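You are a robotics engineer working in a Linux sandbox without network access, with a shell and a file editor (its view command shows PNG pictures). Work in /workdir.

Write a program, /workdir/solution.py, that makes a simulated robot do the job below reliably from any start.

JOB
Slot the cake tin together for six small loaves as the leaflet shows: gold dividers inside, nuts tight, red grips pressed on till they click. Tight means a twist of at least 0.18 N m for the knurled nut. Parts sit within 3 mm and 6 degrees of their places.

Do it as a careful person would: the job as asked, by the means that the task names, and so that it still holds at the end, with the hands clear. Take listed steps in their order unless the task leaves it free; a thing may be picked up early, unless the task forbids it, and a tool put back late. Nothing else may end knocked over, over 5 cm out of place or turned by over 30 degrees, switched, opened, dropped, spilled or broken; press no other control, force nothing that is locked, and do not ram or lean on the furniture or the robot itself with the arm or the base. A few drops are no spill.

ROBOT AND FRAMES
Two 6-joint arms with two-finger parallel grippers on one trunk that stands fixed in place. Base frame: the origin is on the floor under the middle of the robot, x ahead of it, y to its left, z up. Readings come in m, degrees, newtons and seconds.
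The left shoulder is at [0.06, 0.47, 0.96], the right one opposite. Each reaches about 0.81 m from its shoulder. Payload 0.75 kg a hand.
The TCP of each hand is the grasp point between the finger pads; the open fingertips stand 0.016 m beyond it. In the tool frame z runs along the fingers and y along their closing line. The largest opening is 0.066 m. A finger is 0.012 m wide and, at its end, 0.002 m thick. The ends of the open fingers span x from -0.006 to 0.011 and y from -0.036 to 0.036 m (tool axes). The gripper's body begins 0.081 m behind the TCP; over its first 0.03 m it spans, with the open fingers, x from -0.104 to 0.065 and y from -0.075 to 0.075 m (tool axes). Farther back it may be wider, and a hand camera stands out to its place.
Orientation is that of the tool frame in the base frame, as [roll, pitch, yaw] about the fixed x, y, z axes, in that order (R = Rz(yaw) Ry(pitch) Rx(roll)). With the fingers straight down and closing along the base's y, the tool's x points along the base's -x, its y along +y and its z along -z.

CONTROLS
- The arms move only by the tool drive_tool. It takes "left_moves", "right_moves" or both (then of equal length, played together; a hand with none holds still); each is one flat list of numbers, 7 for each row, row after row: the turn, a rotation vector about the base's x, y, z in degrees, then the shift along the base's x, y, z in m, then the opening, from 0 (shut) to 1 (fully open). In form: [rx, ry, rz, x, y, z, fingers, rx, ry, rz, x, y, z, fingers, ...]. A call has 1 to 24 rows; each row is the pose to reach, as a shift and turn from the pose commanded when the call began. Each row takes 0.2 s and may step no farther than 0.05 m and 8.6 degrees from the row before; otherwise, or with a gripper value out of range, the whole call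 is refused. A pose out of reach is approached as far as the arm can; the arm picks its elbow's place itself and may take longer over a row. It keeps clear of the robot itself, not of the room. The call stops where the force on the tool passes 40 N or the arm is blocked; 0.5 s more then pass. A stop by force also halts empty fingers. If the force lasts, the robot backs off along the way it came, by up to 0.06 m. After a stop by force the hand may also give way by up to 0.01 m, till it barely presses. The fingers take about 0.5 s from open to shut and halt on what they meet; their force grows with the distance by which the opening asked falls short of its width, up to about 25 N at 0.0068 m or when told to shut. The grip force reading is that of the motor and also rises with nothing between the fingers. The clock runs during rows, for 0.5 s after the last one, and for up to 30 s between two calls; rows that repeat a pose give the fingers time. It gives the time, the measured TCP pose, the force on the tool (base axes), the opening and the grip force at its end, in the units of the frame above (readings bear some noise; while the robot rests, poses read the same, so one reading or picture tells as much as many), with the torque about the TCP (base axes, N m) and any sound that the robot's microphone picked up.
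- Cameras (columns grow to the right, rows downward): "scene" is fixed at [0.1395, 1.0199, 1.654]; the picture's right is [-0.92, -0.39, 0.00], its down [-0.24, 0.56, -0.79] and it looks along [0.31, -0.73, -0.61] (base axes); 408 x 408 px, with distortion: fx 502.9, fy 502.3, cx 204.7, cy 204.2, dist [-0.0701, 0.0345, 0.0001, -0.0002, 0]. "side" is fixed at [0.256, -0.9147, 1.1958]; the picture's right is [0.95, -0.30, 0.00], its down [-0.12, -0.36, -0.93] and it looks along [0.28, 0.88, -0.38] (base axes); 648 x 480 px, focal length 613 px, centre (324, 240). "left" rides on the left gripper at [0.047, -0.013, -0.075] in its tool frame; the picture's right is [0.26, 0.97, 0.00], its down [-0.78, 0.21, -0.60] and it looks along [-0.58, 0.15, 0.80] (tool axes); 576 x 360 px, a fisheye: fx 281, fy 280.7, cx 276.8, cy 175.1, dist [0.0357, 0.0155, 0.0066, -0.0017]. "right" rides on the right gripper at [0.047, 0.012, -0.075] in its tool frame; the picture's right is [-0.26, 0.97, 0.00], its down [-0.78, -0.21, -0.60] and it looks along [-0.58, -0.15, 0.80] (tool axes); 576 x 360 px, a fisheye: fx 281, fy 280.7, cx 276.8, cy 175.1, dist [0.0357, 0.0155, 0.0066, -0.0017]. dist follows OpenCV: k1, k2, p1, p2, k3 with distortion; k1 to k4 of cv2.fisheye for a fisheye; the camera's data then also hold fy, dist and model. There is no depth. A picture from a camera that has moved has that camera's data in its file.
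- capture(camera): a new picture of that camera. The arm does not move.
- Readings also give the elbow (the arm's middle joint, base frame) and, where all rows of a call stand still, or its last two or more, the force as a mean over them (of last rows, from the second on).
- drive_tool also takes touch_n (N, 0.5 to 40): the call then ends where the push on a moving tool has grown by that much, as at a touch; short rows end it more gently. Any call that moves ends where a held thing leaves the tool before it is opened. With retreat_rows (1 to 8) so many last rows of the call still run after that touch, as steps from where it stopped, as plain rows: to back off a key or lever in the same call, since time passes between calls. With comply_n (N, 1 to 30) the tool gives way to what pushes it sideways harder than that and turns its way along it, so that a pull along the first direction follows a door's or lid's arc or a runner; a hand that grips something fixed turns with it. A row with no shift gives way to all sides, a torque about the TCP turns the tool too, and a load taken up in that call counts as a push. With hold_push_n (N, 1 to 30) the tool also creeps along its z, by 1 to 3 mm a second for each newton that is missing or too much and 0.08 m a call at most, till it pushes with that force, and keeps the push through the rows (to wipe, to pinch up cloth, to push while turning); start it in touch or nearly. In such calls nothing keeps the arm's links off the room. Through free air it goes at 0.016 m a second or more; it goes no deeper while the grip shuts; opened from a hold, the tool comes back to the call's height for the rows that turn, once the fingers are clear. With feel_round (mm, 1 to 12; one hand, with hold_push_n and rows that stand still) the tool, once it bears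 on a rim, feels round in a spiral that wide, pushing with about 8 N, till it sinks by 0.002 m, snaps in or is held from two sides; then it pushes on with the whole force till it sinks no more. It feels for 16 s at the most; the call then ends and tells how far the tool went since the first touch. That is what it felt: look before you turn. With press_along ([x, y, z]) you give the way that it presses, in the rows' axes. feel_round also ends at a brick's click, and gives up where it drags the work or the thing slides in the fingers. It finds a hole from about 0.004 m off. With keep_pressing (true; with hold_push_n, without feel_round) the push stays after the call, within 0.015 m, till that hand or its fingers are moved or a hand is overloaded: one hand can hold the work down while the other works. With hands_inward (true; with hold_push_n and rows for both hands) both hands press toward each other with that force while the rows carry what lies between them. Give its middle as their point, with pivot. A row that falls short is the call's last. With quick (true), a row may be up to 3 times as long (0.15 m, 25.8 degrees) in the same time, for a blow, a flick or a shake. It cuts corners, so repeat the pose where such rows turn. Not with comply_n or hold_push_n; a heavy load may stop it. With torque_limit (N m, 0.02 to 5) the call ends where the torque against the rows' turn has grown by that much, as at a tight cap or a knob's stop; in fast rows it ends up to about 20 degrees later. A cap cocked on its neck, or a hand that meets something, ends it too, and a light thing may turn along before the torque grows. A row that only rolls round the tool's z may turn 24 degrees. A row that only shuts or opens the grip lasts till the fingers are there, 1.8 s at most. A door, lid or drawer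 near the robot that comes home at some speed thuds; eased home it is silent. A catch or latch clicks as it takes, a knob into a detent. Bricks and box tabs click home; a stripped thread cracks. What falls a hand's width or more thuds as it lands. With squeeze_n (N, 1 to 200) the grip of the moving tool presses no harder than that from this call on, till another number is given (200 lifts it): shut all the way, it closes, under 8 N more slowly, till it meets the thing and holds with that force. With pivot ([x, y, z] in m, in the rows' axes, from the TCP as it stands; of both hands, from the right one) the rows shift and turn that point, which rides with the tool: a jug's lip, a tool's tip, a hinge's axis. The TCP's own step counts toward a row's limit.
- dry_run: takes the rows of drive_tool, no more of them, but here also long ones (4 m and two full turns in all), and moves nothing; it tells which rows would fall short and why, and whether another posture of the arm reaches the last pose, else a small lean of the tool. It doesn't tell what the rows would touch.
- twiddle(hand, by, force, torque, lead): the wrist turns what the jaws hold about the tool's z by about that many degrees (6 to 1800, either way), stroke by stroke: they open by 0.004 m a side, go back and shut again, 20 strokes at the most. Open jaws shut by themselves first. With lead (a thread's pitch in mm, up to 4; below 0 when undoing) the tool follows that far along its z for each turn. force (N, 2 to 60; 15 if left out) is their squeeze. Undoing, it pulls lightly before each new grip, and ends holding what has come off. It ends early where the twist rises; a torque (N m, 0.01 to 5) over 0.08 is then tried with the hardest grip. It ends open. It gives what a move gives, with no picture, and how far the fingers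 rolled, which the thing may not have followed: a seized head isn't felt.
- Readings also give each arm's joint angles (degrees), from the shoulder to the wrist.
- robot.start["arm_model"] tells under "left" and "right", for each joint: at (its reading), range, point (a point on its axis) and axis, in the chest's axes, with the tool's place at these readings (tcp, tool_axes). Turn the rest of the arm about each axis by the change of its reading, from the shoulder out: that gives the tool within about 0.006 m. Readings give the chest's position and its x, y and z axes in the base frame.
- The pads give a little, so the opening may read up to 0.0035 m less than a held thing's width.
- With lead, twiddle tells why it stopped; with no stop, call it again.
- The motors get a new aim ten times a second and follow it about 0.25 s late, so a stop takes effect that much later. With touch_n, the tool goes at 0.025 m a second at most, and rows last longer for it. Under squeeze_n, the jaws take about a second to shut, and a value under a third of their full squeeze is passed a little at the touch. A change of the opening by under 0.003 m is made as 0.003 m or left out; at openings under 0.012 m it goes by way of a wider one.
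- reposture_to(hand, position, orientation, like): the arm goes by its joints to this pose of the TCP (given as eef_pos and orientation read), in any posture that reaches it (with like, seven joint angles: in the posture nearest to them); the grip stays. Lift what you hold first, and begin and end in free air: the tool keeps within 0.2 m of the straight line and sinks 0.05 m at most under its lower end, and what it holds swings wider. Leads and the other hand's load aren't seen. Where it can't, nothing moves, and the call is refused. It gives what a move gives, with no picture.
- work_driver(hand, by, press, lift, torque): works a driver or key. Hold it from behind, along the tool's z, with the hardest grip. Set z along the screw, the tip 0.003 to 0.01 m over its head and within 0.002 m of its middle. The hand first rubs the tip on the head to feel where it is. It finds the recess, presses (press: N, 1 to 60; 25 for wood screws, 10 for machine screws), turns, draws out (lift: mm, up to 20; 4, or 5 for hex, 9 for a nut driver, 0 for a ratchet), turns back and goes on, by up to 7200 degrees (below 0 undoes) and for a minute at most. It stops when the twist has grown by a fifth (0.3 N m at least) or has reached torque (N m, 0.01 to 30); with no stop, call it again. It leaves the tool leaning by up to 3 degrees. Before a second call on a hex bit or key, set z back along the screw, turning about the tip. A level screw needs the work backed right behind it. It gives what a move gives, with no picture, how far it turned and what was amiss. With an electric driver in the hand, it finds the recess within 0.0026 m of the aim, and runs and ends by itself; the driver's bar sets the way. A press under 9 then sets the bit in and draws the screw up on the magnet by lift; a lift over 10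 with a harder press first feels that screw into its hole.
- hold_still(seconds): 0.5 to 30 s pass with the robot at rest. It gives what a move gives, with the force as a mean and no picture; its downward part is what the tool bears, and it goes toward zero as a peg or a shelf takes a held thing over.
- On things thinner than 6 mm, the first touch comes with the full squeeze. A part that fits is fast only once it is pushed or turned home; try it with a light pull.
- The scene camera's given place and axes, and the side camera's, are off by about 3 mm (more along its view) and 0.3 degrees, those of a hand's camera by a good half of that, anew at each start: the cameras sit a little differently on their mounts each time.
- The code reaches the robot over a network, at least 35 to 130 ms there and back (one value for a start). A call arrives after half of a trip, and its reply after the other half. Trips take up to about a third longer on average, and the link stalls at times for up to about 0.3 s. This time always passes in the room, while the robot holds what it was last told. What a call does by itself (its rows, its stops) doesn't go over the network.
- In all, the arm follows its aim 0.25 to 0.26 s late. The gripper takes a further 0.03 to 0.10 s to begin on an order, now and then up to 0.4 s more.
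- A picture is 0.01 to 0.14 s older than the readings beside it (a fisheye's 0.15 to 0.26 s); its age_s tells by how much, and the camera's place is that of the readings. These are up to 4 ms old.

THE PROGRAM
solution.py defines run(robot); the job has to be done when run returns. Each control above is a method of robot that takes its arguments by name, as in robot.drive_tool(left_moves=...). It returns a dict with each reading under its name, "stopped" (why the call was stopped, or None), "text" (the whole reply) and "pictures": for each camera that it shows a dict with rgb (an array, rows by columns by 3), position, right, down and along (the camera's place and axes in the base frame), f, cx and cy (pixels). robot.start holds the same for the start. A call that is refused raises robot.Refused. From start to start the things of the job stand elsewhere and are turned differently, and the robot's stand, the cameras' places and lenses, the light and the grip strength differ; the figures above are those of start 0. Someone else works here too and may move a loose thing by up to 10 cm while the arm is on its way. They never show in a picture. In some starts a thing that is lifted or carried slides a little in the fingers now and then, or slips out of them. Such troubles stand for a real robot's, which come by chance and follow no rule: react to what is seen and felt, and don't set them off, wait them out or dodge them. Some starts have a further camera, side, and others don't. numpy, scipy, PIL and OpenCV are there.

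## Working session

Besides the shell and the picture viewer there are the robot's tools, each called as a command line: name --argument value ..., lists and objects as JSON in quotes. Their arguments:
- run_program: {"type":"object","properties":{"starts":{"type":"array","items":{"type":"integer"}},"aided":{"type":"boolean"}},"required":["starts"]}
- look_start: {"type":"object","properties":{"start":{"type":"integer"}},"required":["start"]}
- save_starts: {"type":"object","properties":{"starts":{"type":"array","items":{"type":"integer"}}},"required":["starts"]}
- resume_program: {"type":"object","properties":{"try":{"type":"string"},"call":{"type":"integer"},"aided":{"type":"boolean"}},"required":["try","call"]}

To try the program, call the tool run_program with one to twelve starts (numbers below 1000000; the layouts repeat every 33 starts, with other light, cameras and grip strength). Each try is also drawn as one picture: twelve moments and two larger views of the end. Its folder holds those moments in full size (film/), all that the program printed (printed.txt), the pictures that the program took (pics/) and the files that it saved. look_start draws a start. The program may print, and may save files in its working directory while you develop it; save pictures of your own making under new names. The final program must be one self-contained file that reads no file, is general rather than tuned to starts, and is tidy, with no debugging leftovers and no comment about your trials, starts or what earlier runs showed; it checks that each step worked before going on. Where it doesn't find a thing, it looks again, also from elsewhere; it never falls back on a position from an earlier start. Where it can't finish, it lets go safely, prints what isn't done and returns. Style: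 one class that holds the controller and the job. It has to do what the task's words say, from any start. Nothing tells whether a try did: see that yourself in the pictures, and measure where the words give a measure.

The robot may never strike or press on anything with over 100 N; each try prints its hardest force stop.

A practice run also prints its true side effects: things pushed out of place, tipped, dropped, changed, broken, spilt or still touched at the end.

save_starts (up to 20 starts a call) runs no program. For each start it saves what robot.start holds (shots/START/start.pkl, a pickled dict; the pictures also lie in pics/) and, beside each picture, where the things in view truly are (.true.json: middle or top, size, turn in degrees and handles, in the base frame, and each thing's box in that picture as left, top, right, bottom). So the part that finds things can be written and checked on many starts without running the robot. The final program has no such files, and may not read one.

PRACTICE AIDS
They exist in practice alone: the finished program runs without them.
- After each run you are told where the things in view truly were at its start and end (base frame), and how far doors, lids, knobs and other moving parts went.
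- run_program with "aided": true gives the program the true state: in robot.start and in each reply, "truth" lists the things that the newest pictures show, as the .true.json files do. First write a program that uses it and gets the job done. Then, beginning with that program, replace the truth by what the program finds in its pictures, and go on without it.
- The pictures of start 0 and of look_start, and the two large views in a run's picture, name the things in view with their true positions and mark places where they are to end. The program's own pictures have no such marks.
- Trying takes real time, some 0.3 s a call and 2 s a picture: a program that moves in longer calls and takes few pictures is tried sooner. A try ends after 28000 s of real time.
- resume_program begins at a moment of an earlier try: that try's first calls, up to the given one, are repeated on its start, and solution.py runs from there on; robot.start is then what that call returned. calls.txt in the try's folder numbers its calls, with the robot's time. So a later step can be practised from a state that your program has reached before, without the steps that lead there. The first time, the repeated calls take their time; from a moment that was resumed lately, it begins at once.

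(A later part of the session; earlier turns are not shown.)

```bash
cd /workdir && cat p4_a_core.py
```

```text
# ----------------------------------------------------------------- the job

CLEAR_HEIGHT, CARRY_HEIGHT = 0.89, 0.935
WALL_OPENING = 0.022
PAD = np.array([PAD_X, 0, 11 * MM])


def planar(shift_mm, turn_deg):
    return spread((shift_mm, shift_mm, 0), (0, 0, turn_deg))


class TinFitter:
    """Keeps track of the arms and the parts by sight, and puts the tin together."""

    def __init__(self, robot):
        self.robot, self.readings = robot, robot.start
        self.nodes, self.doubt = [], np.zeros((0, 0))
        self.left, self.right = self.arms = [self.make_arm(side) for side in ("left", "right")]
        self.cameras = [self.enrol(make_node(camera_pose(shot), name=name), spread((3, 3, 5), 0.3))
                        for name, shot in robot.start["pictures"].items() if name not in ("left", "right")]
        self.plate = self.enrol(make_node(np.eye(4), None, PLATE, "floor plate"), planar(0, 0))
        self.small = self.make_stand("small stand", SMALL_STAND, LONG_WALL, SMALL_ROWS)
        self.large = self.make_stand("large stand", LARGE_STAND, CROSS_WALL, LARGE_ROWS)
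        self.bodies, self.loose, self.backdrop = [], [], np.zeros((0, 3))
        self.corners = [Record(place=np.array([i * STUD_AT[0], j * STUD_AT[1], 0]), nut=None, tight=False)
                        for i, j in ((1, 1), (-1, 1), (-1, -1), (1, -1))]

    def make_arm(self, side):
        start = self.robot.start
        arm = arm_geometry(start, side)
        arm.read = pose(start[side + "_eef_pos"], rpy_axes(start[side + "_orientation"]))
        arm.joints, arm.gap = backward(arm, arm.read), start[side + "_finger_gap"]
        arm.aim, arm.slack, arm.bias = arm.joints - lag_model(arm, arm.joints)[0], np.zeros(6), np.zeros(6)
        arm.opening, arm.held = OPEN, None
        arm.hand = self.enrol(make_node(arm.read), ARM_DOUBT)
        arm.pad = self.enrol(make_node(pose(PAD), arm.hand), spread(0, 0))
        shot = start["pictures"][side]
        arm.given = inverse(arm.read) @ camera_pose(shot)
        arm.mount = find_mount(shot, arm.gap, arm.given)
        return arm

    def make_stand(self, name, shape, wall_shape, rows):
        stand = self.enrol(make_node(np.eye(4), None, shape, name), planar(0, 0))
        stand.walls = [self.enrol(make_node(flat(0, y, BOARD_THICK), stand, wall_shape, "wall"),
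                                  spread((1, 0.3, 0.2), (0.5, 0, 0.1))) for y in rows]
        return stand

    def other(self, arm):
        return self.right if arm is self.left else self.left

    # ---- what is believed, and how surely

    def enrol(self, node, deviations):
        """Gives a node its rows in the joint covariance of all that is estimated."""
        node.rows, node.link = len(self.doubt) + np.arange(len(deviations)), np.eye(6)
        self.doubt = block_diag(self.doubt, np.diag(deviations ** 2))
        self.nodes.append(node)
        return node

    def loosen(self, node, deviations, anew=False):
        if anew:
            self.doubt[node.rows] = self.doubt[:, node.rows] = 0
        self.doubt[node.rows, node.rows] += deviations ** 2

    def weigh(self, views, bodies, draws=2500):
        """Fits the belief to some views, without changing it yet."""
        involved = bodies + [view.node for view in views]
        nodes = [node for node in self.nodes if any(hangs_on(other, node) for other in involved)]
        links = np.zeros((len(nodes), 6, len(self.doubt)))
        for link, node in zip(links, nodes):
            link[:, node.rows] = node.link
        links = np.vstack(links)
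        sizes, ways = np.linalg.eigh(links @ self.doubt @ links.T)
        sizes, ways = np.sqrt(sizes[sizes > 1e-10]), ways[:, sizes > 1e-10]
        before = [node.local for node in nodes]
        result = fit(views, bodies, nodes, ways * sizes, without(self.bodies + self.loose, *bodies), draws)
        for node, local in zip(nodes, before):
            node.local = local
        result.gain, result.bodies, result.views = self.doubt @ links.T @ (ways / sizes), bodies, views
        return result

    def believe(self, result):
        change = result.gain @ result.state
        self.doubt -= result.gain @ (np.eye(len(result.state)) - np.linalg.inv(result.information)) @ result.gain.T
        for node in without(self.nodes, self.left.hand, self.right.hand):
            node.local = node.local @ nudge(change[node.rows])
        for arm in self.arms:
            arm.errors = arm.errors + change[arm.hand.rows]
            arm.hand.local = true_pose(arm, arm.joints, arm.errors)

    @staticmethod
    def evidence(result, node):
        """How many edge points of a node's bodies a fit could see, and which share of them it found."""
        own = np.array([hangs_on(body, node) for body in result.bodies], bool)
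        count = result.count[own].sum()
        return count, result.count[own] @ result.share[own] / (count + 1e-6)

    def place_hand(self, arm, read):
        """Takes a new reading. What the last look told beyond the arm's fixed errors fades on the way."""
        distance, angle = apart(read, arm.read)
        kept, rows = np.exp(-distance / 0.15 - angle / 0.7), arm.hand.rows[-6:]
        self.doubt[rows] *= kept
        self.doubt[:, rows] *= kept
        self.doubt[rows, rows] += (1 - kept ** 2) * DRIFT ** 2
        arm.errors[-6:] *= kept
        arm.read, arm.joints = read, backward(arm, read)
        arm.hand.local = true_pose(arm, arm.joints, arm.errors)

    def obstacles(self, *unwanted):
        """Points on all that is known to stand on the table."""
        bodies = without(self.bodies + self.loose, *unwanted, *(arm.held for arm in self.arms))
        return np.vstack([apply(world(body), body.shape.points) for body in bodies] + [self.backdrop])

    # ---- looking

    def arm_boxes(self, *arms):
        return [solid for arm in arms for solid in arm_solids(arm, arm.joints, arm.gap, arm.hand.local)]

    def hand_view(self, arm):
        shot = self.robot.capture(camera=arm.side)["pictures"][arm.side]
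        self.place_hand(arm, camera_pose(shot) @ inverse(arm.given))
        back = inverse(arm.hand.local)
        arm.hand.link = np.column_stack([step_of(back @ true_pose(arm, arm.joints, arm.errors + change)) / 1e-5
                                         for change in 1e-5 * np.eye(len(arm.errors))])
        return make_view(shot, make_node(arm.mount, arm.hand), finger_mask(shot, arm.mount, arm.gap),
                         self.arm_boxes(self.other(arm)))

    def views(self, *arms, fixed=False):
        """New pictures from these hands, and from the fixed cameras if asked."""
        time.sleep(0.25)
        views = [self.hand_view(arm) for arm in arms]
        for camera in self.cameras if fixed else []:
            shot = self.robot.capture(camera=camera.name)["pictures"][camera.name]
            views.append(make_view(shot, camera, None, self.arm_boxes(*self.arms)))
        return views

    def look(self, *arms):
        """Takes pictures and corrects the belief by all that shows where it is expected."""
        views = self.views(*arms)
        for node in (self.plate, self.small, self.large):
            self.loosen(node, planar(0.4, 0.1))
        first = result = self.weigh(views, self.bodies)
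        kept = [body for body, count, share in zip(self.bodies, result.count, result.share) if count < 8 or share > 0.25]
        if kept and len(kept) < len(self.bodies):
            result = self.weigh(views, kept)
        if kept and result.total > 0.4 and result.count.sum() > 15:
            self.believe(result)
        return first

    # ---- moving

    def note(self, reply):
        self.readings = reply
        for arm in self.arms:
            self.place_hand(arm, pose(reply[arm.side + "_eef_pos"], rpy_axes(reply[arm.side + "_orientation"])))
            arm.gap = reply[arm.side + "_finger_gap"]
        return reply

    def send(self, aims, contact=False, **options):
        """Sends rows that take the arms' commanded joints through the aims, given for each side."""
        arms = [arm for arm in self.arms if arm.side in aims]
        for arm in arms:
            start, rows = forward(arm, arm.aim)[0], []
            for aim in aims[arm.side]:
                rows += self.row(arm, start, aim)
                arm.slack = np.clip(arm.slack + (aim - arm.aim) / lag_model(arm, aim)[1], -1, 1)
                arm.aim = aim
            options[arm.side + "_moves"] = rows
        reply = self.note(self.robot.drive_tool(**options))
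        if reply["stopped"]:
            self.take_weight(arms)
        elif not contact:
            for arm in arms:
                self.learn_lag(arm)
        return reply

    def take_weight(self, arms):
        """Commands arms to stay where they are. After a stop they would sag, under a command that isn't known exactly."""
        for arm in arms:
            arm.slack = np.zeros(6)
            arm.aim = self.aim_for(arm, arm.joints, arm.slack)
            tool = forward(arm, arm.aim)[0]
            angles = Rotation.from_matrix(tool[:3, :3]).as_euler("xyz", degrees=True)
            self.note(self.robot.reposture_to(hand=arm.side, position=tool[:3, 3].tolist(), orientation=angles.tolist(),
                                              like=list(self.readings[arm.side + "_joint angles"])))

    @staticmethod
    def row(arm, start, aim):
        tool = forward(arm, aim)[0]
        return [float(value) for value in
                (*turn_of(tool @ inverse(start)) / DEG, *(tool[:3, 3] - start[:3, 3]), arm.opening / OPEN)]

    @staticmethod
    def aim_for(arm, joints, slack):
        """The command at which an arm comes to rest at these joint angles, having come from the side of its slack."""
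        sag, play = lag_model(arm, joints)
        return joints - sag + slack * play + arm.bias

    def learn_lag(self, arm):
        miss = self.aim_for(arm, arm.joints, arm.slack) - arm.aim
        arm.bias = arm.bias - miss * np.where(np.abs(miss) > 0.5 * DEG, 0.85, 0.6)

    def drive(self, paths, contact=False, **options):
        """Takes arms along paths of joint readings, leading them by their sag and play."""
        arms = [arm for arm in self.arms if arm.side in paths]
        count = max(len(path) for path in paths.values())
        aims, rows = {}, {arm.side: [] for arm in arms}
        for arm in arms:
            path, slack, aims[arm.side] = np.array([arm.joints, *paths[arm.side]]), arm.slack, [arm.aim]
            path = np.array([np.interp(np.linspace(0, len(path) - 1, count + 1), np.arange(len(path)), joint)
                             for joint in path.T]).T
            for last, joints in zip(path, path[1:]):
                slack = np.clip(slack + (joints - last) / (0.15 * DEG), -1, 1)
                aims[arm.side].append(self.aim_for(arm, joints, slack))
        for k in range(count):
            steps = [apart(*(forward(arm, aim)[0] for aim in aims[arm.side][k:k + 2])) for arm in arms]
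            parts = int(np.max(np.divide(steps, (0.046, 8 * DEG)))) + 1
            for side, path in aims.items():
                rows[side] += list(np.linspace(path[k], path[k + 1], parts + 1)[1:])
        for first in range(0, len(rows[arms[0].side]), 24):
            reply = self.send({side: path[first:first + 24] for side, path in rows.items()}, contact, **options)
            if reply["stopped"]:
                if not contact or "left the tool" in reply["stopped"] and any(arm.held for arm in arms):
                    raise RuntimeError(f"a move was stopped: {reply['stopped']}")
                break
        return reply

    @staticmethod
    def route(arm, poses, step=0.038):
        """Joint readings along straight lines through the poses."""
        path = []
        for start, goal in zip([arm.hand.local, *poses], poses):
            count = int(np.max(np.divide(apart(start, goal), (step, step * 180 * DEG)))) + 1
            path += [joints_for(arm, between(start, goal, (k + 1) / count)) for k in range(count)]
        return path

    @staticmethod
    def air_route(arm, goal, height=CLEAR_HEIGHT):
        """Joint readings of a way that rises to a clear height, swings over by the joints and comes down."""
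        start, goal = arm.hand.local, within_reach(arm, goal)
        distance, angle = apart(start, pose((*goal[:2, 3], start[2, 3]), goal))
        if distance < 0.015 and angle < 10 * DEG:
            return TinFitter.route(arm, [goal])
        up, over = (within_reach(arm, shifted(end, max(0, height - end[2, 3]) * Z)) for end in (start, goal))
        first, last = joints_for(arm, up), joints_for(arm, over)
        count = int(max(distance / 0.03, np.abs(last - first).max() / (6 * DEG))) + 1
        poses = [up] if up[2, 3] > start[2, 3] else []
        for share in np.linspace(0, 1, count + 1)[1:]:
            tool = true_pose(arm, first + share * (last - first), arm.errors)
            poses.append(within_reach(arm, shifted(tool, (up[2, 3] + share * (over - up)[2, 3] - tool[2, 3]) * Z)))
        return TinFitter.route(arm, poses + [goal] if over[2, 3] > goal[2, 3] else poses, 0.042)

    def fly(self, goals, height=CLEAR_HEIGHT):
        """Takes hands through the air to their goals, given as (arm, pose). Empty ones make way first where needed."""
        paths = {arm.side: self.air_route(arm, goal, height) for arm, goal in goals}
        tools = []
        for arm in self.arms:
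            path = [arm.joints, *paths.get(arm.side, [])]
            tools.append([true_pose(arm, path[round(k)], arm.errors) for k in np.linspace(0, len(path) - 1, 16)])
        if hands_gap(*tools)[1:].min() < min(0.015, hands_gap(*tools)[0]):
            self.park(*(arm for arm in self.arms if arm.held is None and (len(goals) > 1 or arm.side not in paths)))
            paths = {arm.side: self.air_route(arm, goal, height) for arm, goal in goals}
        self.drive(paths)

    def go(self, goals, tolerance=None, step=0.038, rounds=6):
        """Moves hands straight to their goals, given as (arm, pose), and corrects them till within the tolerance."""
        for _ in range(rounds if tolerance else 1):
            self.drive({arm.side: self.route(arm, [goal], step) for arm, goal in goals})
            goals = [(arm, goal) for arm, goal in goals if tolerance and
                     np.any(np.array(apart(arm.hand.local, goal)) > (tolerance, 7 * tolerance))]
            if not goals:
                break

    def rise(self, height, *arms, step=0.038):
        self.go([(arm, within_reach(arm, shifted(arm.hand.local, height * Z))) for arm in arms], step=step)

    def lower(self, arm, goal, stage=12 * MM):
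        """Lowers a hand in short stages, so that what it meets gets a light push only. Returns the height left."""
        while True:
            above = arm.hand.local[2, 3] - goal[2, 3]
            drop = min(stage, above + 1.5 * MM)
            self.drive({arm.side: self.route(arm, [shifted(goal, (above - drop) * Z)], 5 * MM)}, contact=True)
            left = arm.hand.local[2, 3] - goal[2, 3]
            if left < MM or above - left < 0.3 * drop:
                return left
            if above - left > drop - 3 * MM:
                self.learn_lag(arm)

    def relax(self, *arms):
        """Takes the load off hands that have been pushing."""
        for arm in arms:
            arm.slack = np.zeros(6)
        self.drive({arm.side: [arm.joints] for arm in arms}, True)

    def fingers(self, opening, *arms, squeeze=200):
        squeezes = np.broadcast_to(squeeze, len(arms))
        for arm, own in zip(arms, np.broadcast_to(opening, len(arms))):
            arm.opening = own
        for force in np.unique(squeezes):
            self.send({arm.side: [arm.aim] * 2 for arm, own in zip(arms, squeezes) if own == force}, True,
                      squeeze_n=float(force))

    def close_on(self, goals, width, squeeze=200):
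        """Brings open hands down to their goals and shuts them. True if each has met a thing of that width."""
        arms = [arm for arm, _ in goals]
        self.go([(arm, within_reach(arm, shifted(goal, 0.024 * Z))) for arm, goal in goals], 1.5 * MM)
        if any(self.lower(arm, goal) > 3.5 * MM for arm, goal in goals):
            return False
        self.go(goals, 1.2 * MM, rounds=2)
        self.fingers(0, *arms, squeeze=squeeze)
        return all(max(0.4 * size, size - 4.5 * MM) < arm.gap < size + 2.5 * MM
                   for arm, size in zip(arms, np.broadcast_to(width, len(arms))))

    def let_go(self, opening, *arms, height=0.045):
        """Opens hands where they are and lifts them clear."""
        self.fingers(opening, *arms)
        for arm in arms:
            arm.held = None
        self.rise(height, *arms, step=0.02)

    def hold(self, arm, part, frame):
        """Notes that a hand holds a part, which has this pose in the tool's frame."""
        arm.held, arm.pad.local = part, pose(PAD)
        part.parent, part.local = arm.pad, inverse(arm.pad.local) @ frame
        self.loosen(arm.pad, spread((1, 0.25, 1), (0.3, 1, 0.3)), anew=True)

    def park_pose(self, arm):
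        return pose(arm.shoulder + (0.24, 0, 0.08), hand_axes(0))

    def park(self, *arms):
        paths = {arm.side: self.air_route(arm, self.park_pose(arm), 0.95) for arm in arms
                 if apart(arm.hand.local, self.park_pose(arm))[0] > 0.03}
        if paths:
            self.drive(paths)

    def viewpoint(self, arm, target, distance, heading=None, steep=70, avoid=None):
        """An easy pose from which a hand's camera sees the target, clear of the other hand's poses in `avoid`."""
        heading = bearing(arm, target) if heading is None else heading
        choices = []
        for swing, down, farther in product(range(-45, 46, 15), range(30, 76, 10), (1, 1.25, 1.5)):
            axes = hand_axes(heading + swing * DEG, (70 - down) * DEG)
            eye = target - distance * farther * hand_axes(heading + swing * DEG, (90 - down) * DEG)[:, 2]
            tool = pose(eye - axes @ arm.mount[:3, 3], axes)
            if tool[2, 3] > CLEAR_HEIGHT:
                choices.append((max(effort(arm, tool), 0.6) ** 2 + abs(swing) / 60 + abs(down - steep) / 40 + farther, tool))
        points = self.obstacles()
        for _, tool in sorted(choices, key=lambda choice: choice[0]):
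            tool = within_reach(arm, tool)
            if min(room(tool, OPEN, points, TABLE)) > 0.03 and (avoid is None or hands_gap(tool, avoid).min() > 0.025):
                return tool
        raise RuntimeError("no place to look from")
```

```bash
cd /workdir && cat p4_b_survey.py p4_c_loose.py
```

```text
    # ---- finding things

    def locate(self, node, views, low, high, yaws):
        """Searches a part of the table for the plate or a stand, with the walls that it carries."""
        group = [node] + [wall for wall in self.small.walls + self.large.walls if hangs_on(wall, node)]
        known = [body for body in self.bodies if not hangs_on(body, node)]
        fixed = [view for view in views if view.node.parent is None]
        guesses = []
        for some in [fixed] * bool(fixed) + [[view] for view in views if view.node.parent is not None]:
            for frame, merit in sweep(some, node, group, low, high, yaws, solids_of(known), count=2):
                taken = any(apart(frame, body.local)[0] < 0.18 for body in known if body.parent is None)
                if merit > 3 and not taken and all(apart(frame, other)[0] > 8 * MM for other in guesses):
                    guesses.append(frame)
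        before, best = node.local, None
        self.loosen(node, planar(12, 3), anew=True)
        for node.local in guesses:
            result = self.weigh(views, group + known, 6000)
            count, share = self.evidence(result, node)
            result.frame, result.worth = node.local, result.merit - 0.3 * result.count.sum()
            if count > 30 and share > 0.42 and (best is None or result.worth > best.worth):
                best = result
        node.local = before if best is None else best.frame
        if best is not None:
            self.bodies = known + group + [body for body in without(self.bodies, *known, *group)]
            self.believe(best)
        return best is not None

    def survey(self):
        """Finds the stands and the plate, which way the pegs run and which walls are gold."""
        regions = [(self.small, (0.35, 0.05), (0.72, 0.52), np.arange(-114, -65, 3) * DEG),
                   (self.large, (0.35, -0.55), (0.72, -0.1), np.arange(-24, 25, 3) * DEG),
                   (self.plate, (0.3, -0.25), (0.72, 0.25), np.arange(-45, 45, 3) * DEG)]
        kept = []
        for left, right, lean in (((0.34, 0.3), (0.37, -0.1), -6), ((0.33, 0.1), (0.37, -0.36), -3),
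                                  ((0.3, 0.45), (0.3, -0.02), -14), ((0.42, 0.3), (0.42, -0.25), 0)):
            self.fly([(arm, pose((*place, 1.04), hand_axes(0, lean * DEG)))
                      for arm, place in zip(self.arms, (left, right))], 1.0)
            views = self.views(*self.arms, fixed=True)
            if self.bodies:
                result = self.weigh(views, self.bodies, 6000)
                if result.total > 0.4:
                    self.believe(result)
            for _ in range(2):
                regions = [region for region in regions if not self.locate(region[0], views, *region[1:])]
            if not regions:
                for view in views:
                    view.by_hand, view.node = view.node.parent is not None, make_node(world(view.node))
                kept += views
                if len(kept) > len(views) and self.tell_pegs([view for view in kept if view.by_hand]):
                    break
        else:
            raise RuntimeError("can't make out the " + (regions[0][0].name if regions else "pegs"))
        for stand, golden in ((self.small, 1), (self.large, 2)):
            order = np.argsort(-goldness(kept, stand.walls, solids_of(self.bodies)))
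            for rank, index in enumerate(order):
                stand.walls[index].gold = rank < golden
            stand.home = stand.local
        self.front = apply(self.small.local, box_corners(*self.small.shape.boxes[0]))[:, 0].min()
        # The leaflet leans behind the stands, and the hands keep out of there.
        x, y = self.front + 0.365, (self.small.local + self.large.local)[1, 3] / 2
        self.backdrop = np.array([(x + 0.3 * z, y + side, TABLE + z)
                                  for side in np.linspace(-0.18, 0.18, 19) for z in np.linspace(0, 0.33, 17)])

    def tell_pegs(self, views):
        """Turns the plate's frame so that its x runs along the pegs' rows. False if the pictures don't tell."""
        solids = solids_of(without(self.bodies, self.plate))
        frames = [self.plate.local @ flat(0, 0, 0, angle) for angle in (0, 90 * DEG)]
        found = [peg_darkness(views, frame, solids) for frame in frames]
        dark = [np.mean(values) if values else 0.08 for values in found]
        if not any(found) or abs(dark[0] - dark[1]) < 0.12:
            return False
        self.plate.local = frames[np.argmax(dark)]
        self.loosen(self.plate, planar(1.5, 0.4), anew=True)
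        return True

    def confirm(self, node, *arms):
        """Looks at the plate or a stand, and searches for it if it isn't where it was. True if it was there."""
        result = self.look(*arms)
        count, share = self.evidence(result, node)
        if count > 15 and share > 0.4:
            return True
        place, yaw = node.local[:3, 3], yaw_of(node.local)
        for attempt in range(3):
            if attempt:
                heading = bearing(arms[0], place) + (attempt - 1) * 0.5
                self.fly([(arms[0], self.viewpoint(arms[0], place, 0.3, heading))], CARRY_HEIGHT)
            if self.locate(node, self.views(*arms, fixed=True), place - 0.13, place + 0.13,
                           yaw + np.arange(-42, 43, 3) * DEG):
                return False
        raise RuntimeError(f"can't find the {node.name}")

    def board_edge(self, place):
        """How far a place lies outside the small stand's board, and the heading that leads out over the nearest edge."""
        distance, out = off_board(self.small.local, self.small.shape, place)
        return distance, yaw_of(self.small.local) + np.arctan2(out[1], out[0])

    def supports(self, place, size):
        """The floors on which a thing of this size may lie at a place, and the edge on which it may lean, if any."""
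        outside, heading = self.board_edge(place)
        on_plate = np.abs(apply(inverse(self.plate.local), place)[:2]).max() < PLATE_HALF
        floors = [TABLE + BOARD_THICK] * int(outside < 7 * MM) + [TABLE + PLATE_THICK * on_plate] * int(outside > 5 * MM)
        return floors, heading if -5 * MM < outside < size + 10 * MM else None

    def note_loose(self, view, low=SEARCH_LOW, high=SEARCH_HIGH):
        """Brings the list of loose nuts and grips up to date with a view."""
        others = [body for body in self.bodies if body.parent is not None]
        solids = solids_of(others) + [(self.plate.local, np.array([[(-0.11, -0.11, 0), (0.11, 0.11, 0.1)]]))] * any(
            body.parent is self.plate for body in others)
        eye, found = world(view.node)[:3, 3], []
        for name, shape, spot, fit_part, least in (("nut", NUT, spot_nuts, fit_nut, 0.5),
                                                   ("grip", GRIP, spot_grips, fit_grip, 0.3)):
            for guess in spot(view, solids, low, high):
                result = fit_part([view], guess, *self.supports(guess[:3, 3], shape.points[:, 0].max()), others)
                part = make_node(result.frame, None, shape, name)
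                part.flat, part.range = result.flat, length(result.frame[:3, 3] - eye)
                shows = np.isfinite(seen_colours([view], apply(part.local, shape.points), [])).mean()
                fresh = all(apart(part.local, other.local)[0] > 0.015 for other in found)
                if result.merit > least and shows > 0.85 and fresh:
                    found.append(part)
        for old in self.loose:
            place = world(old)[:3, 3]
            around = place + np.c_[circle(0.02, 6), np.zeros(6)]
            in_sight = (not np.isnan(seen_colours([view], around, solids)).any() and length(place - eye) < 0.3
                        and np.all((low < around[:, :2]) & (around[:, :2] < high)))
            same = [part for part in found if part.name == old.name and length(part.local[:3, 3] - place) < 0.02]
            if same and same[0].range > 1.5 * old.range and apart(same[0].local, world(old))[0] < 6 * MM:
                found = without(found, same[0])
            elif same or in_sight:
                self.loose = without(self.loose, old)
        for part in found:
            if self.board_edge(part.local[:3, 3])[0] < 0:
                hang(part, self.small)
        self.loose += found
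        return found

    def parts(self, name):
        return [part for part in self.loose if part.name == name]

    def search_loose(self, wanted, most=None):
        """Looks over the table around the small stand till `wanted` is satisfied with what lies there."""
        arm = self.left
        arm.opening = OPEN
        for x, y in ((0.11, -0.1), (-0.08, -0.1), (0.19, -0.14), (0, -0.2), (-0.2, -0.05), (0.07, 0.04), (-0.08, 0.05),
                     (0.2, -0.02), (-0.2, -0.18), (0.3, -0.12), (0, -0.08))[:most]:
            self.fly([(arm, self.viewpoint(arm, apply(self.small.local, (x, y, 0)), 0.26))], CARRY_HEIGHT)
            self.note_loose(self.look(arm).views[0])
            if wanted():
                return True
        return False

    # ---- nuts and grips that lie loose

    def holds_at(self, arm, point, depth, opening, headings, leans, *unwanted):
        """The ways of pinching a point for which the hand has reach and room, each with its cost."""
        points, holds = self.obstacles(*unwanted), []
        points = points[length(points - point) < 0.28]
        for heading, lean in product(headings, leans):
            tool = pinch(point, hand_axes(heading, lean * DEG), depth)
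            strain = effort(arm, tool)
            if strain <= 1:
                fingers, body = room(tool, opening, points, TABLE + BOARD_THICK)
                if fingers > 1.5 * MM and body > 5 * MM:
                    swing = abs(wrap(heading - bearing(arm, point)))
                    cost = strain ** 2 + abs(lean) / 60 + swing / 4 + 3 * MM / fingers + 6 * MM / body
                    holds.append(Record(tool=tool, heading=heading, lean=lean, opening=opening, cost=cost))
        return holds

    def part_holds(self, part, leans, by_ends=True):
        """The ways in which the left hand can take a loose nut or grip."""
        frame = world(part)
        place = frame[:3, 3]
        if part.name == "nut":
            width, depth = 2 * NUT_RADIUS, 4 * MM
            headings = np.arange(12) * 30 * DEG if part.flat else self.board_edge(place)[1] + np.array([0, np.pi])
        else:
            width, depth = 2 * GRIP_HALF[0 if by_ends else 1], 5 * MM
            headings = yaw_of(frame) + np.array([0, np.pi]) + by_ends * np.pi / 2
        holds = self.holds_at(self.left, place, depth, width + 0.014, headings, leans, part)
        for hold in holds:
            hold.width, hold.depth = width, depth
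        return holds

    def look_again(self, part):
        """Looks at a loose part from where the left hand is. Returns it as now seen, or None if it has gone."""
        place = world(part)[:3, 3]
        view = self.look(self.left).views[0]
        self.loose = without(self.loose, part)
        same = [seen for seen in self.note_loose(view, place[:2] - 0.045, place[:2] + 0.045)
                if seen.name == part.name and length(world(seen)[:3, 3] - place) < 0.02]
        return same[0] if same else None

    def take(self, part, choose):
        """Takes a loose part with the hold that `choose` picks for it. Returns that hold, or None."""
        arm, hold = self.left, choose(part)
        for _ in range(3):
            if hold is None:
                return None
            arm.opening, planned = OPEN, hold
            self.fly([(arm, shifted(hold.tool, 0.06 * Z))])
            part = self.look_again(part)
            hold = part and choose(part)
            if hold and np.all(np.array(apart(hold.tool, planned.tool)) < (0.012, 20 * DEG)):
                break
        else:
            return None
        arm.opening = hold.opening
        if not self.close_on([(arm, hold.tool)], hold.width):
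            self.let_go(hold.opening, arm, height=0.06)
            self.look_again(part)
            return None
        frame = inverse(arm.hand.local) @ world(part)
        self.hold(arm, part, shifted(frame, -frame[1, 3] * Y))
        part.shape = TAKEN_NUT if part.name == "nut" else part.shape
        self.rise(0.03, arm, step=0.015)
        return hold

    def free_spots(self, part):
        """Places on the small stand's board with the most room around them, and near the left arm."""
        others = [body for body in without(self.bodies + self.loose, part, self.small) if body is not self.left.held]
        points = np.vstack([apply(world(body), body.shape.points) for body in others])[:, :2]
        spots = apply(self.small.local, [(x, y, BOARD_THICK) for x in np.linspace(-0.105, 0.105, 8)
                                         for y in np.linspace(-0.13, -0.03, 5)])
        merit = [min(length(points - spot[:2]).min(), 0.055) - 0.15 * max(length(spot - self.left.shoulder), 0.5)
                 for spot in spots]
        return spots[np.argsort(merit)[::-1][:6]]

    def move_part(self, part):
        """Moves a loose part to a free spot on the board; a grip is also rolled towards standing on its slot."""
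        leans = range(0, 49, 8) if part.name == "nut" else range(-36, 49, 6)

        def choose(seen):
            holds = self.part_holds(seen, leans)
            if not holds:
                return None
            height = 0.011 if seen.name == "grip" else NUT_HALF
            puts = [put for spot in self.free_spots(seen) for put in self.holds_at(
                self.left, spot + height * Z, holds[0].depth, holds[0].opening,
                bearing(self.left, spot) + np.arange(-90, 91, 45) * DEG, leans, seen)]
            pairs = [(hold.cost + put.cost + roll_cost(seen, put.tool @ inverse(hold.tool) @ world(seen)), hold, put)
                     for hold in holds for put in puts]
            if not pairs:
                return None
            _, hold, hold.put = min(pairs, key=lambda pair: pair[0])
            return hold

        hold = self.take(part, choose)
        if hold is not None:
            self.set_down(self.left, hold.put.tool, hold.opening)
        return hold is not None

    def set_down(self, arm, tool, opening):
        """Sets the held nut or grip on the board, with the hand near this pose, and sees how it has come to lie."""
        part = arm.held
        low = apply(tool @ inverse(arm.hand.local) @ world(part), part.shape.points)[:, 2].min()
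        tool = shifted(tool, (TABLE + BOARD_THICK + MM - low) * Z)
        self.fly([(arm, shifted(tool, 0.024 * Z))])
        self.lower(arm, tool)
        hang(part, self.small)
        self.let_go(opening, arm, height=0.06)
        self.fingers(OPEN, arm)
        self.look_again(part)

    def fetch(self, name, choose):
        """Takes a nut or a grip in a way that `choose` accepts, after finding or moving one where that is needed."""
        for attempt in range(12):
            if not self.parts(name) and not self.search_loose(lambda: self.parts(name)):
                raise RuntimeError(f"can't find another {name}")
            parts = sorted(self.parts(name), key=lambda part: roll_cost(part, world(part)))
            ready = [(hold.cost, part) for part, hold in zip(parts, map(choose, parts)) if hold]
            if not ready:
                self.move_part(parts[attempt // 3 % len(parts)])
            elif hold := self.take(min(ready, key=lambda pair: pair[0])[1], choose):
                return hold
        raise RuntimeError(f"can't get hold of a {name}")

    def install(self, part, seat, deviations):
        """Notes that a loose part has become a part of the tin."""
        part.parent, part.local = self.plate, seat
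        self.loose = without(self.loose, part)
        self.bodies.append(self.enrol(part, deviations))
```

```bash
cd /workdir && cat p4_d_tin.py p4_e_walls.py
```

```text
    # ---- turning the tin

    def corner_tracks(self, arm, frames):
        """The ways in which a hand can follow a stud or a nut through these poses of the plate, and how far."""
        others, tracks = self.obstacles(*(body for body in self.bodies if hangs_on(body, self.plate))), []
        walled = any(wall.parent is self.plate for wall in self.small.walls)
        turns = np.array([wrap(yaw_of(frame) - yaw_of(frames[0])) for frame in frames])
        # On a nut the hand turns with the tin, which trails, but keeps clockwise of it: that can only tighten the nut.
        turns -= np.clip(0.7 * turns, 0, 11 * DEG)
        for corner in self.corners:
            points = [apply(frame, corner.place + (NUT_SEAT + MM) * Z) for frame in frames]
            headings = bearing(arm, points[0]) + turns if corner.nut else [bearing(arm, point) for point in points]
            shallow = walled and corner.nut is None
            for lean, swing in product(range(0, 31 if shallow else 51, 10), range(-100, 61, 20) if corner.nut else (-25, 0, 25)):
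                tools = [pinch(point, hand_axes(heading + swing * DEG, lean * DEG), (5.5 if walled else 12) * MM)
                         for point, heading in zip(points, headings)]
                strains = []
                for tool in tools:
                    if effort(arm, tool) > 1 or min(room(tool, 0.04, others, TABLE + WALL_HIGH * walled)) < 5 * MM:
                        break
                    strains.append(effort(arm, tool))
                if len(strains) > 1:
                    cost = max(strains) ** 2 + lean / (25 if shallow else 50) + abs(swing) / 100 + bool(corner.nut)
                    width = 2 * (NUT_RADIUS if corner.nut else STUD_RADIUS)
                    tracks.append(Record(tools=np.array(tools), count=len(strains), cost=cost, width=width,
                                         opening=width + 0.018, squeeze=12 if corner.nut else 200))
        return tracks

    def plan_turn(self, frames):
        """A track for each hand, such that the two take the tin as far as they can through these poses."""
        plans = []
        for left, right in product(*(self.corner_tracks(arm, frames) for arm in self.arms)):
            clear = (hands_gap(left.tools, right.tools) > 0.015) & (left.tools[:, 1, 3] > right.tools[:, 1, 3] - 0.03)
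            count = min(left.count, right.count, [*clear, False].index(False))
            if count > 1:
                plans.append((count, -left.cost - right.cost, (left, right)))
        if not plans:
            raise RuntimeError("can't get both hands on the tin")
        count, _, pair = max(plans, key=lambda plan: plan[:2])
        for track in pair:
            track.tools = track.tools[:count]
        return pair

    def turn_tin(self, goal, done=lambda: False):
        """Slides the tin towards a pose with both hands, each pinching a stud or a nut."""
        for _ in range(8):
            start = self.plate.local
            distance, angle = apart(start, goal)
            if distance < 8 * MM and angle < 5 * DEG or done():
                return
            trail = 5 * DEG * np.sign(wrap(yaw_of(goal) - yaw_of(start))) * any(corner.nut for corner in self.corners)
            shares = np.linspace(0, 1, int(max(distance / 0.012, angle / (6 * DEG))) + 3)
            frames = [pose(between(start, goal, min(1, 2 * share))[:3, 3], between(start, goal, share))
                      @ flat(0, 0, 0, share * trail) for share in shares]
            holds = list(zip(self.arms, self.plan_turn(frames)))
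            if not self.pinch_corners(holds):
                continue
            before = self.hand_line()
            reply = self.drive({arm.side: self.route(arm, [self.plate.local @ inverse(start) @ tool
                                                           for tool in track.tools[1:]], 0.016) for arm, track in holds}, True)
            self.relax(*self.arms)
            self.plate.local = self.hand_line() @ inverse(before) @ self.plate.local
            self.let_go([track.opening for _, track in holds], *self.arms, height=0.06)
            self.loosen(self.plate, planar(9, 4) if reply["stopped"] else planar(3, 1.5))
            for stand in (self.small, self.large):
                self.loosen(stand, planar(1.5, 0.5))
            self.confirm(self.plate, *self.arms)
        raise RuntimeError("the tin doesn't follow the hands")

    def pinch_corners(self, holds):
        """Shuts hands on studs or nuts, given as (arm, track). False if the tin has moved or they miss."""
        start, arms = self.plate.local, [arm for arm, _ in holds]
        for arm, track in holds:
            arm.opening = track.opening
        self.fly([(arm, shifted(track.tools[0], 0.055 * Z)) for arm, track in holds])
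        if not self.confirm(self.plate, *arms) or apart(self.plate.local, start)[0] > 8 * MM:
            return False
        goals = [(arm, self.plate.local @ inverse(start) @ track.tools[0]) for arm, track in holds]
        if self.close_on(goals, [track.width for _, track in holds], [track.squeeze for _, track in holds]):
            return True
        self.let_go([track.opening for _, track in holds], *arms, height=0.06)
        self.loosen(self.plate, planar(3, 1.5))
        self.confirm(self.plate, *arms)
        return False

    def hand_line(self):
        """The level frame between the two hands' pads."""
        a, b = (apply(arm.hand.local, PAD) for arm in self.arms)
        return flat(*(a + b)[:2] / 2, 0, np.arctan2(*(a - b)[1::-1]))

    def tin_places(self):
        """Places beside the small stand at which the tin can turn, from the nearest to the farthest."""
        side = apply(self.small.local, (self.small.shape.boxes[0, 1, 0], 0, 0))[1]
        return [(max(self.front + back, 0.385), side - SWEEP, TABLE) for back in (0.01, 0.035, 0.06)]

    def present(self, tasks, strain):
        """Turns the tin, where needed, till the left hand can do one of the tasks, and returns that one."""
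        for attempt in range(4):
            ready = [task for task in tasks if strain(self.plate.local, task) <= 1]
            if ready:
                return ready[0]
            choices = []
            for place, angle in product(self.tin_places(), range(-170, 171, 10)):
                frame = flat(*place, yaw_of(self.plate.local) + angle * DEG)
                strains = np.array([strain(frame, task) for task in tasks])
                gain = np.interp(strains, (0.5, 0.85, 1, 3), (1, 0.8, 0.1, 0)).sum()
                choices.append((gain - abs(angle + 10) / 250 - apart(frame, self.plate.local)[0], frame))
            self.turn_tin(max(choices, key=lambda choice: choice[0])[1],
                          lambda: min(strain(self.plate.local, task) for task in tasks) < 0.6)
        raise RuntimeError("can't turn the tin to where the hand reaches")

    def work_pose(self):
        """A pose for the tin in which each arm works along one set of walls."""
        choices = []
        for place, yaw in product(self.tin_places(), range(-60, -34, 5)):
            frame = flat(*place, yaw * DEG)
            cost = sum(self.wall_hold(arm, wall, [frame @ seat]).cost for arm, wall, seat in (
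                (self.left, self.small.walls[0], wall_seat(LONG_ROWS[0], False)),
                (self.left, self.small.walls[0], wall_seat(LONG_ROWS[-1], False)),
                (self.right, self.large.walls[0], wall_seat(CROSS_ROWS[0], True)),
                (self.right, self.large.walls[0], wall_seat(CROSS_ROWS[-1], True))))
            choices.append((cost + abs(yaw + 45) / 100 + 6 * max(0, self.front + 0.04 - place[0]), frame))
        return facing(min(choices, key=lambda choice: choice[0])[1], yaw_of(self.plate.local))

    def make_room(self, work):
        """Clears the table where the tin is going to turn, and where the small stand may have to slide."""
        self.search_loose(lambda: len(self.parts("nut")) >= 4 and len(self.parts("grip")) >= 2, 4)
        centres = np.linspace(self.plate.local[:2, 3], work[:2, 3], 5)
        slide = self.stand_slide(work)

        def in_the_way(part):
            points = apply(world(part), part.shape.points[::4])
            ahead = min(self.board_edge(point - share * slide)[0] for point in points for share in (0, 0.5, 1))
            return (part.parent is None or not part.flat) and (
                length(centres - points[:, None, :2]).min() < SWEEP + 0.01 or (slide.any() and ahead < 8 * MM))

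        for _ in range(10):
            blocking = [part for part in self.loose if in_the_way(part)]
            if not blocking:
                break
            self.move_part(blocking[0])
        self.park(self.left)
        short = SWEEP + 3 * MM - off_board(self.large.local, self.large.shape, work[:3, 3])[0]
        if short > 4 * MM:
            self.slide_stand(self.right, self.large, self.large.walls[1], -min(short, 0.04) * self.large.local[:3, 1])

    # ---- walls

    def wall_hold(self, arm, wall, frames, surroundings=()):
        """The best hold, in its own frame, of a wall that is to be at these poses, with these points around it."""
        crossing = wall.shape is CROSS_WALL
        choices = []
        for offset, lean, heading in product((-60, -45, -30, -18, 18, 30, 45) if crossing else (-60, -45, -15, 0, 15, 45),
                                             range(0, 41, 8), (0, np.pi)):
            hold = flat(0, 0, 0, heading) @ pinch((offset * MM, 0, WALL_HIGH - 8 * MM), hand_axes(0, lean * DEG), 9 * MM)
            tools = [frame @ hold for frame in frames]
            strain = max(effort(arm, tool) for tool in tools + [shifted(tools[-1], 0.075 * Z), shifted(tools[0], 0.02 * Z)])
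            swing = max(abs(wrap(yaw_of(frame) + heading - bearing(arm, frame[:3, 3]))) for frame in frames)
            cost = strain ** 2 + 10 * max(0, strain - 1) + (offset / 50) ** 2 + lean / 80 + swing / 5
            choices.append(Record(tool=hold, strain=strain, cost=cost, tools=tools))
        for choice in sorted(choices, key=lambda choice: choice.cost):
            if all(min(room(tool, WALL_OPENING, points, TABLE)) > 6 * MM for tool, points in zip(choice.tools, surroundings)):
                return choice
        raise RuntimeError("no room to hold a wall")

    def pinch_wall(self, arm, wall, goal, around_goal):
        """Shuts a hand on a wall's top edge, in a way that also suits the pose to which the wall is to go."""
        for _ in range(4):
            seen = world(wall)
            hold = self.wall_hold(arm, wall, [seen, goal], [self.obstacles(wall), around_goal]).tool
            arm.opening = WALL_OPENING
            self.fly([(arm, shifted(seen @ hold, 0.05 * Z))])
            if self.confirm(wall.parent, arm) and apart(world(wall), seen)[0] < 0.015:
                if self.close_on([(arm, world(wall) @ hold)], 2 * MM):
                    return
                self.let_go(WALL_OPENING, arm, height=0.06)
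                self.loosen(wall.parent, planar(3, 1))
        raise RuntimeError("can't get hold of a wall")

    def slide_stand(self, arm, stand, wall, shift):
        """Slides a stand over the table by one of its walls."""
        self.pinch_wall(arm, wall, shifted(world(wall), shift), self.backdrop)
        before, give = arm.hand.local, 3 * MM * unit(shift)
        self.go([(arm, shifted(before, shift + give))], 3 * MM, 8 * MM, rounds=3)
        stand.local = shifted(stand.local, (arm.hand.local - before)[:3, 3] * (1, 1, 0) - give)
        self.loosen(stand, planar(4, 2))
        self.let_go(WALL_OPENING, arm, height=0.06)
        self.confirm(stand, arm)

    def stand_slide(self, tin):
        """How far the small stand has to come nearer for the left hand to take its farthest wall."""
        wall = self.small.walls[-1]
        seat = facing(tin @ wall_seat(self.far_first(LONG_ROWS, False, tin)[0], False), yaw_of(world(wall)))
        for distance in (0, *np.arange(0.02, 0.11, 0.01)):
            shift = -distance * self.small.local[:3, 1]
            if self.wall_hold(self.left, wall, [shifted(world(wall), shift), seat]).strain < 0.97:
                break
        return shift

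    @staticmethod
    def far_first(rows, crossing, tin):
        return sorted(rows, key=lambda row: -(tin @ wall_seat(row, crossing))[0, 3])

    def lift_wall(self, arm, wall, seat):
        self.pinch_wall(arm, wall, self.plate.local @ seat, self.obstacles(wall))
        frame = inverse(arm.hand.local) @ world(wall)
        # The pads have squared the wall up between them.
        grasped = apply(inverse(frame), PAD) * (1, 0, 1)
        square = turn(np.cross(frame[:3, 1], np.sign(frame[1, 1]) * Y)) @ frame[:3, :3]
        self.hold(arm, wall, pose(PAD - square @ grasped, square))
        self.loosen(wall, spread(0, 0), anew=True)
        self.rise(0.03, arm, step=8 * MM)
        self.rise(0.06, arm, step=0.02)

    def find_in_hand(self, arm, view):
        """Finds a nut or a grip between the fingers, in the hand's own picture."""
        doubt = np.sqrt(np.diag(self.doubt)[arm.pad.rows])
        for slip in (2.5, 5):
            self.loosen(arm.pad, spread((slip, 0.25, slip), (0.3, slip, 0.3)), anew=True)
            result = self.weigh([view], [arm.held], 2000)
            if result.count.sum() > 8 and result.total > 0.4:
                arm.pad.local = arm.pad.local @ nudge((result.gain @ result.state)[arm.pad.rows])
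                break
        self.loosen(arm.pad, doubt, anew=True)

    def see_held(self, arm, *watchers):
        """Looks how a held part sits in the fingers, allowing for more slip till it is found."""
        part = arm.held
        for attempt in range(3):
            if attempt:
                self.go([(arm, within_reach(arm, shifted(arm.hand.local, 8 * MM * Z) @ flat(0, 0, 0, 3 * DEG)))])
            views = self.views(arm, *watchers)
            if part.name != "wall":
                self.find_in_hand(arm, views[0])
            for slip in (1, 3, 9) if part.name == "wall" else (1, 2):
                self.loosen(self.plate, planar(0.7, 0.2) * (slip if attempt else slip == 1))
                self.loosen(arm.pad, slip * spread((0.7, 0, 0.7), (0, 0.7, 0)))
                result = self.weigh(views, without(self.bodies, part) + [part], 1500 * slip)
                count, share = self.evidence(result, arm.pad)
                if count > 8 and share > (0.5 if watchers else 0.35) and self.evidence(result, self.plate)[1] > 0.4:
                    self.believe(result)
                    return
        raise RuntimeError(f"can't see the {part.name} in the hand")

    def tool_for(self, arm, seat):
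        """The tool pose that brings the held part to a place on the plate."""
        return self.plate.local @ seat @ inverse(world(arm.held)) @ arm.hand.local

    def bring_over(self, arm, tool, target, height, heading=None):
        """Carries the held part to a height above a tool pose, while the other hand watches the target."""
        watcher = self.other(arm)
        watcher.opening = OPEN
        poses = [shifted(tool, rise * Z) for rise in (0, 0.06, 0.12)]
        self.fly([(watcher, self.viewpoint(watcher, target, 0.27, heading, 45, poses))], CARRY_HEIGHT)
        self.fly([(arm, shifted(tool, height * Z))], CARRY_HEIGHT)

    def lower_wall(self, arm, wall, seat):
        """Lowers the held wall into its seat, setting it straight before each narrow place. Returns the height left."""
        goal = self.plate.local @ seat
        heading = yaw_of(facing(goal @ flat(0, 0, 0, np.pi / 2), bearing(self.other(arm), goal[:3, 3])))
        self.bring_over(arm, self.tool_for(arm, seat), goal[:3, 3] + 0.06 * Z, 0.098, heading)
        gates = [0.084, 0.074, 0.039] if wall.shape is CROSS_WALL else [0.084, 0.02]
        for _ in range(len(gates) + 2):
            self.see_held(arm, self.other(arm))
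            tool = self.tool_for(arm, seat)
            height = gates.pop(0)
            self.go([(arm, within_reach(arm, shifted(tool, height * Z)))], 0.9 * MM, 0.012, rounds=4)
            if gates and gates[0] > 0.07:
                continue
            end = gates[0] + 4 * MM if gates else 0
            left = self.lower(arm, shifted(tool, end * Z))
            if left > 4 * MM:
                gates.insert(0, left + end + 6 * MM)
            elif not gates:
                break
        return (arm.hand.local - tool)[2, 3]

    def seat_error(self, wall, seat, *arms):
        """Looks at a wall in the tin. Returns the largest distance of its corners from their places."""
        self.look(*arms)
        return length(apply(wall.local, wall.shape.points) - apply(seat, wall.shape.points)).max()

    def place_wall(self, arm, wall, row):
        seat = wall_seat(row, wall.shape is CROSS_WALL)
        seat = inverse(self.plate.local) @ facing(self.plate.local @ seat, yaw_of(world(wall)))
        for _ in range(4):
            self.lift_wall(arm, wall, seat)
            left = self.lower_wall(arm, wall, seat)
            hang(wall, self.plate)
            if left < 4 * MM:
                wall.local = shifted(seat, (wall.local - seat)[:3, 3] @ seat[:3, 0] * seat[:3, 0])
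            self.loosen(wall, spread((1.5, 0.6, 2 + left / MM / 2), (1, 0.7, 0.3)), anew=True)
            self.let_go(0.016, arm, height=0.06)
            if self.seat_error(wall, seat, *self.arms) < 2.4 * MM:
                return
        raise RuntimeError("a wall doesn't go into its place")
```

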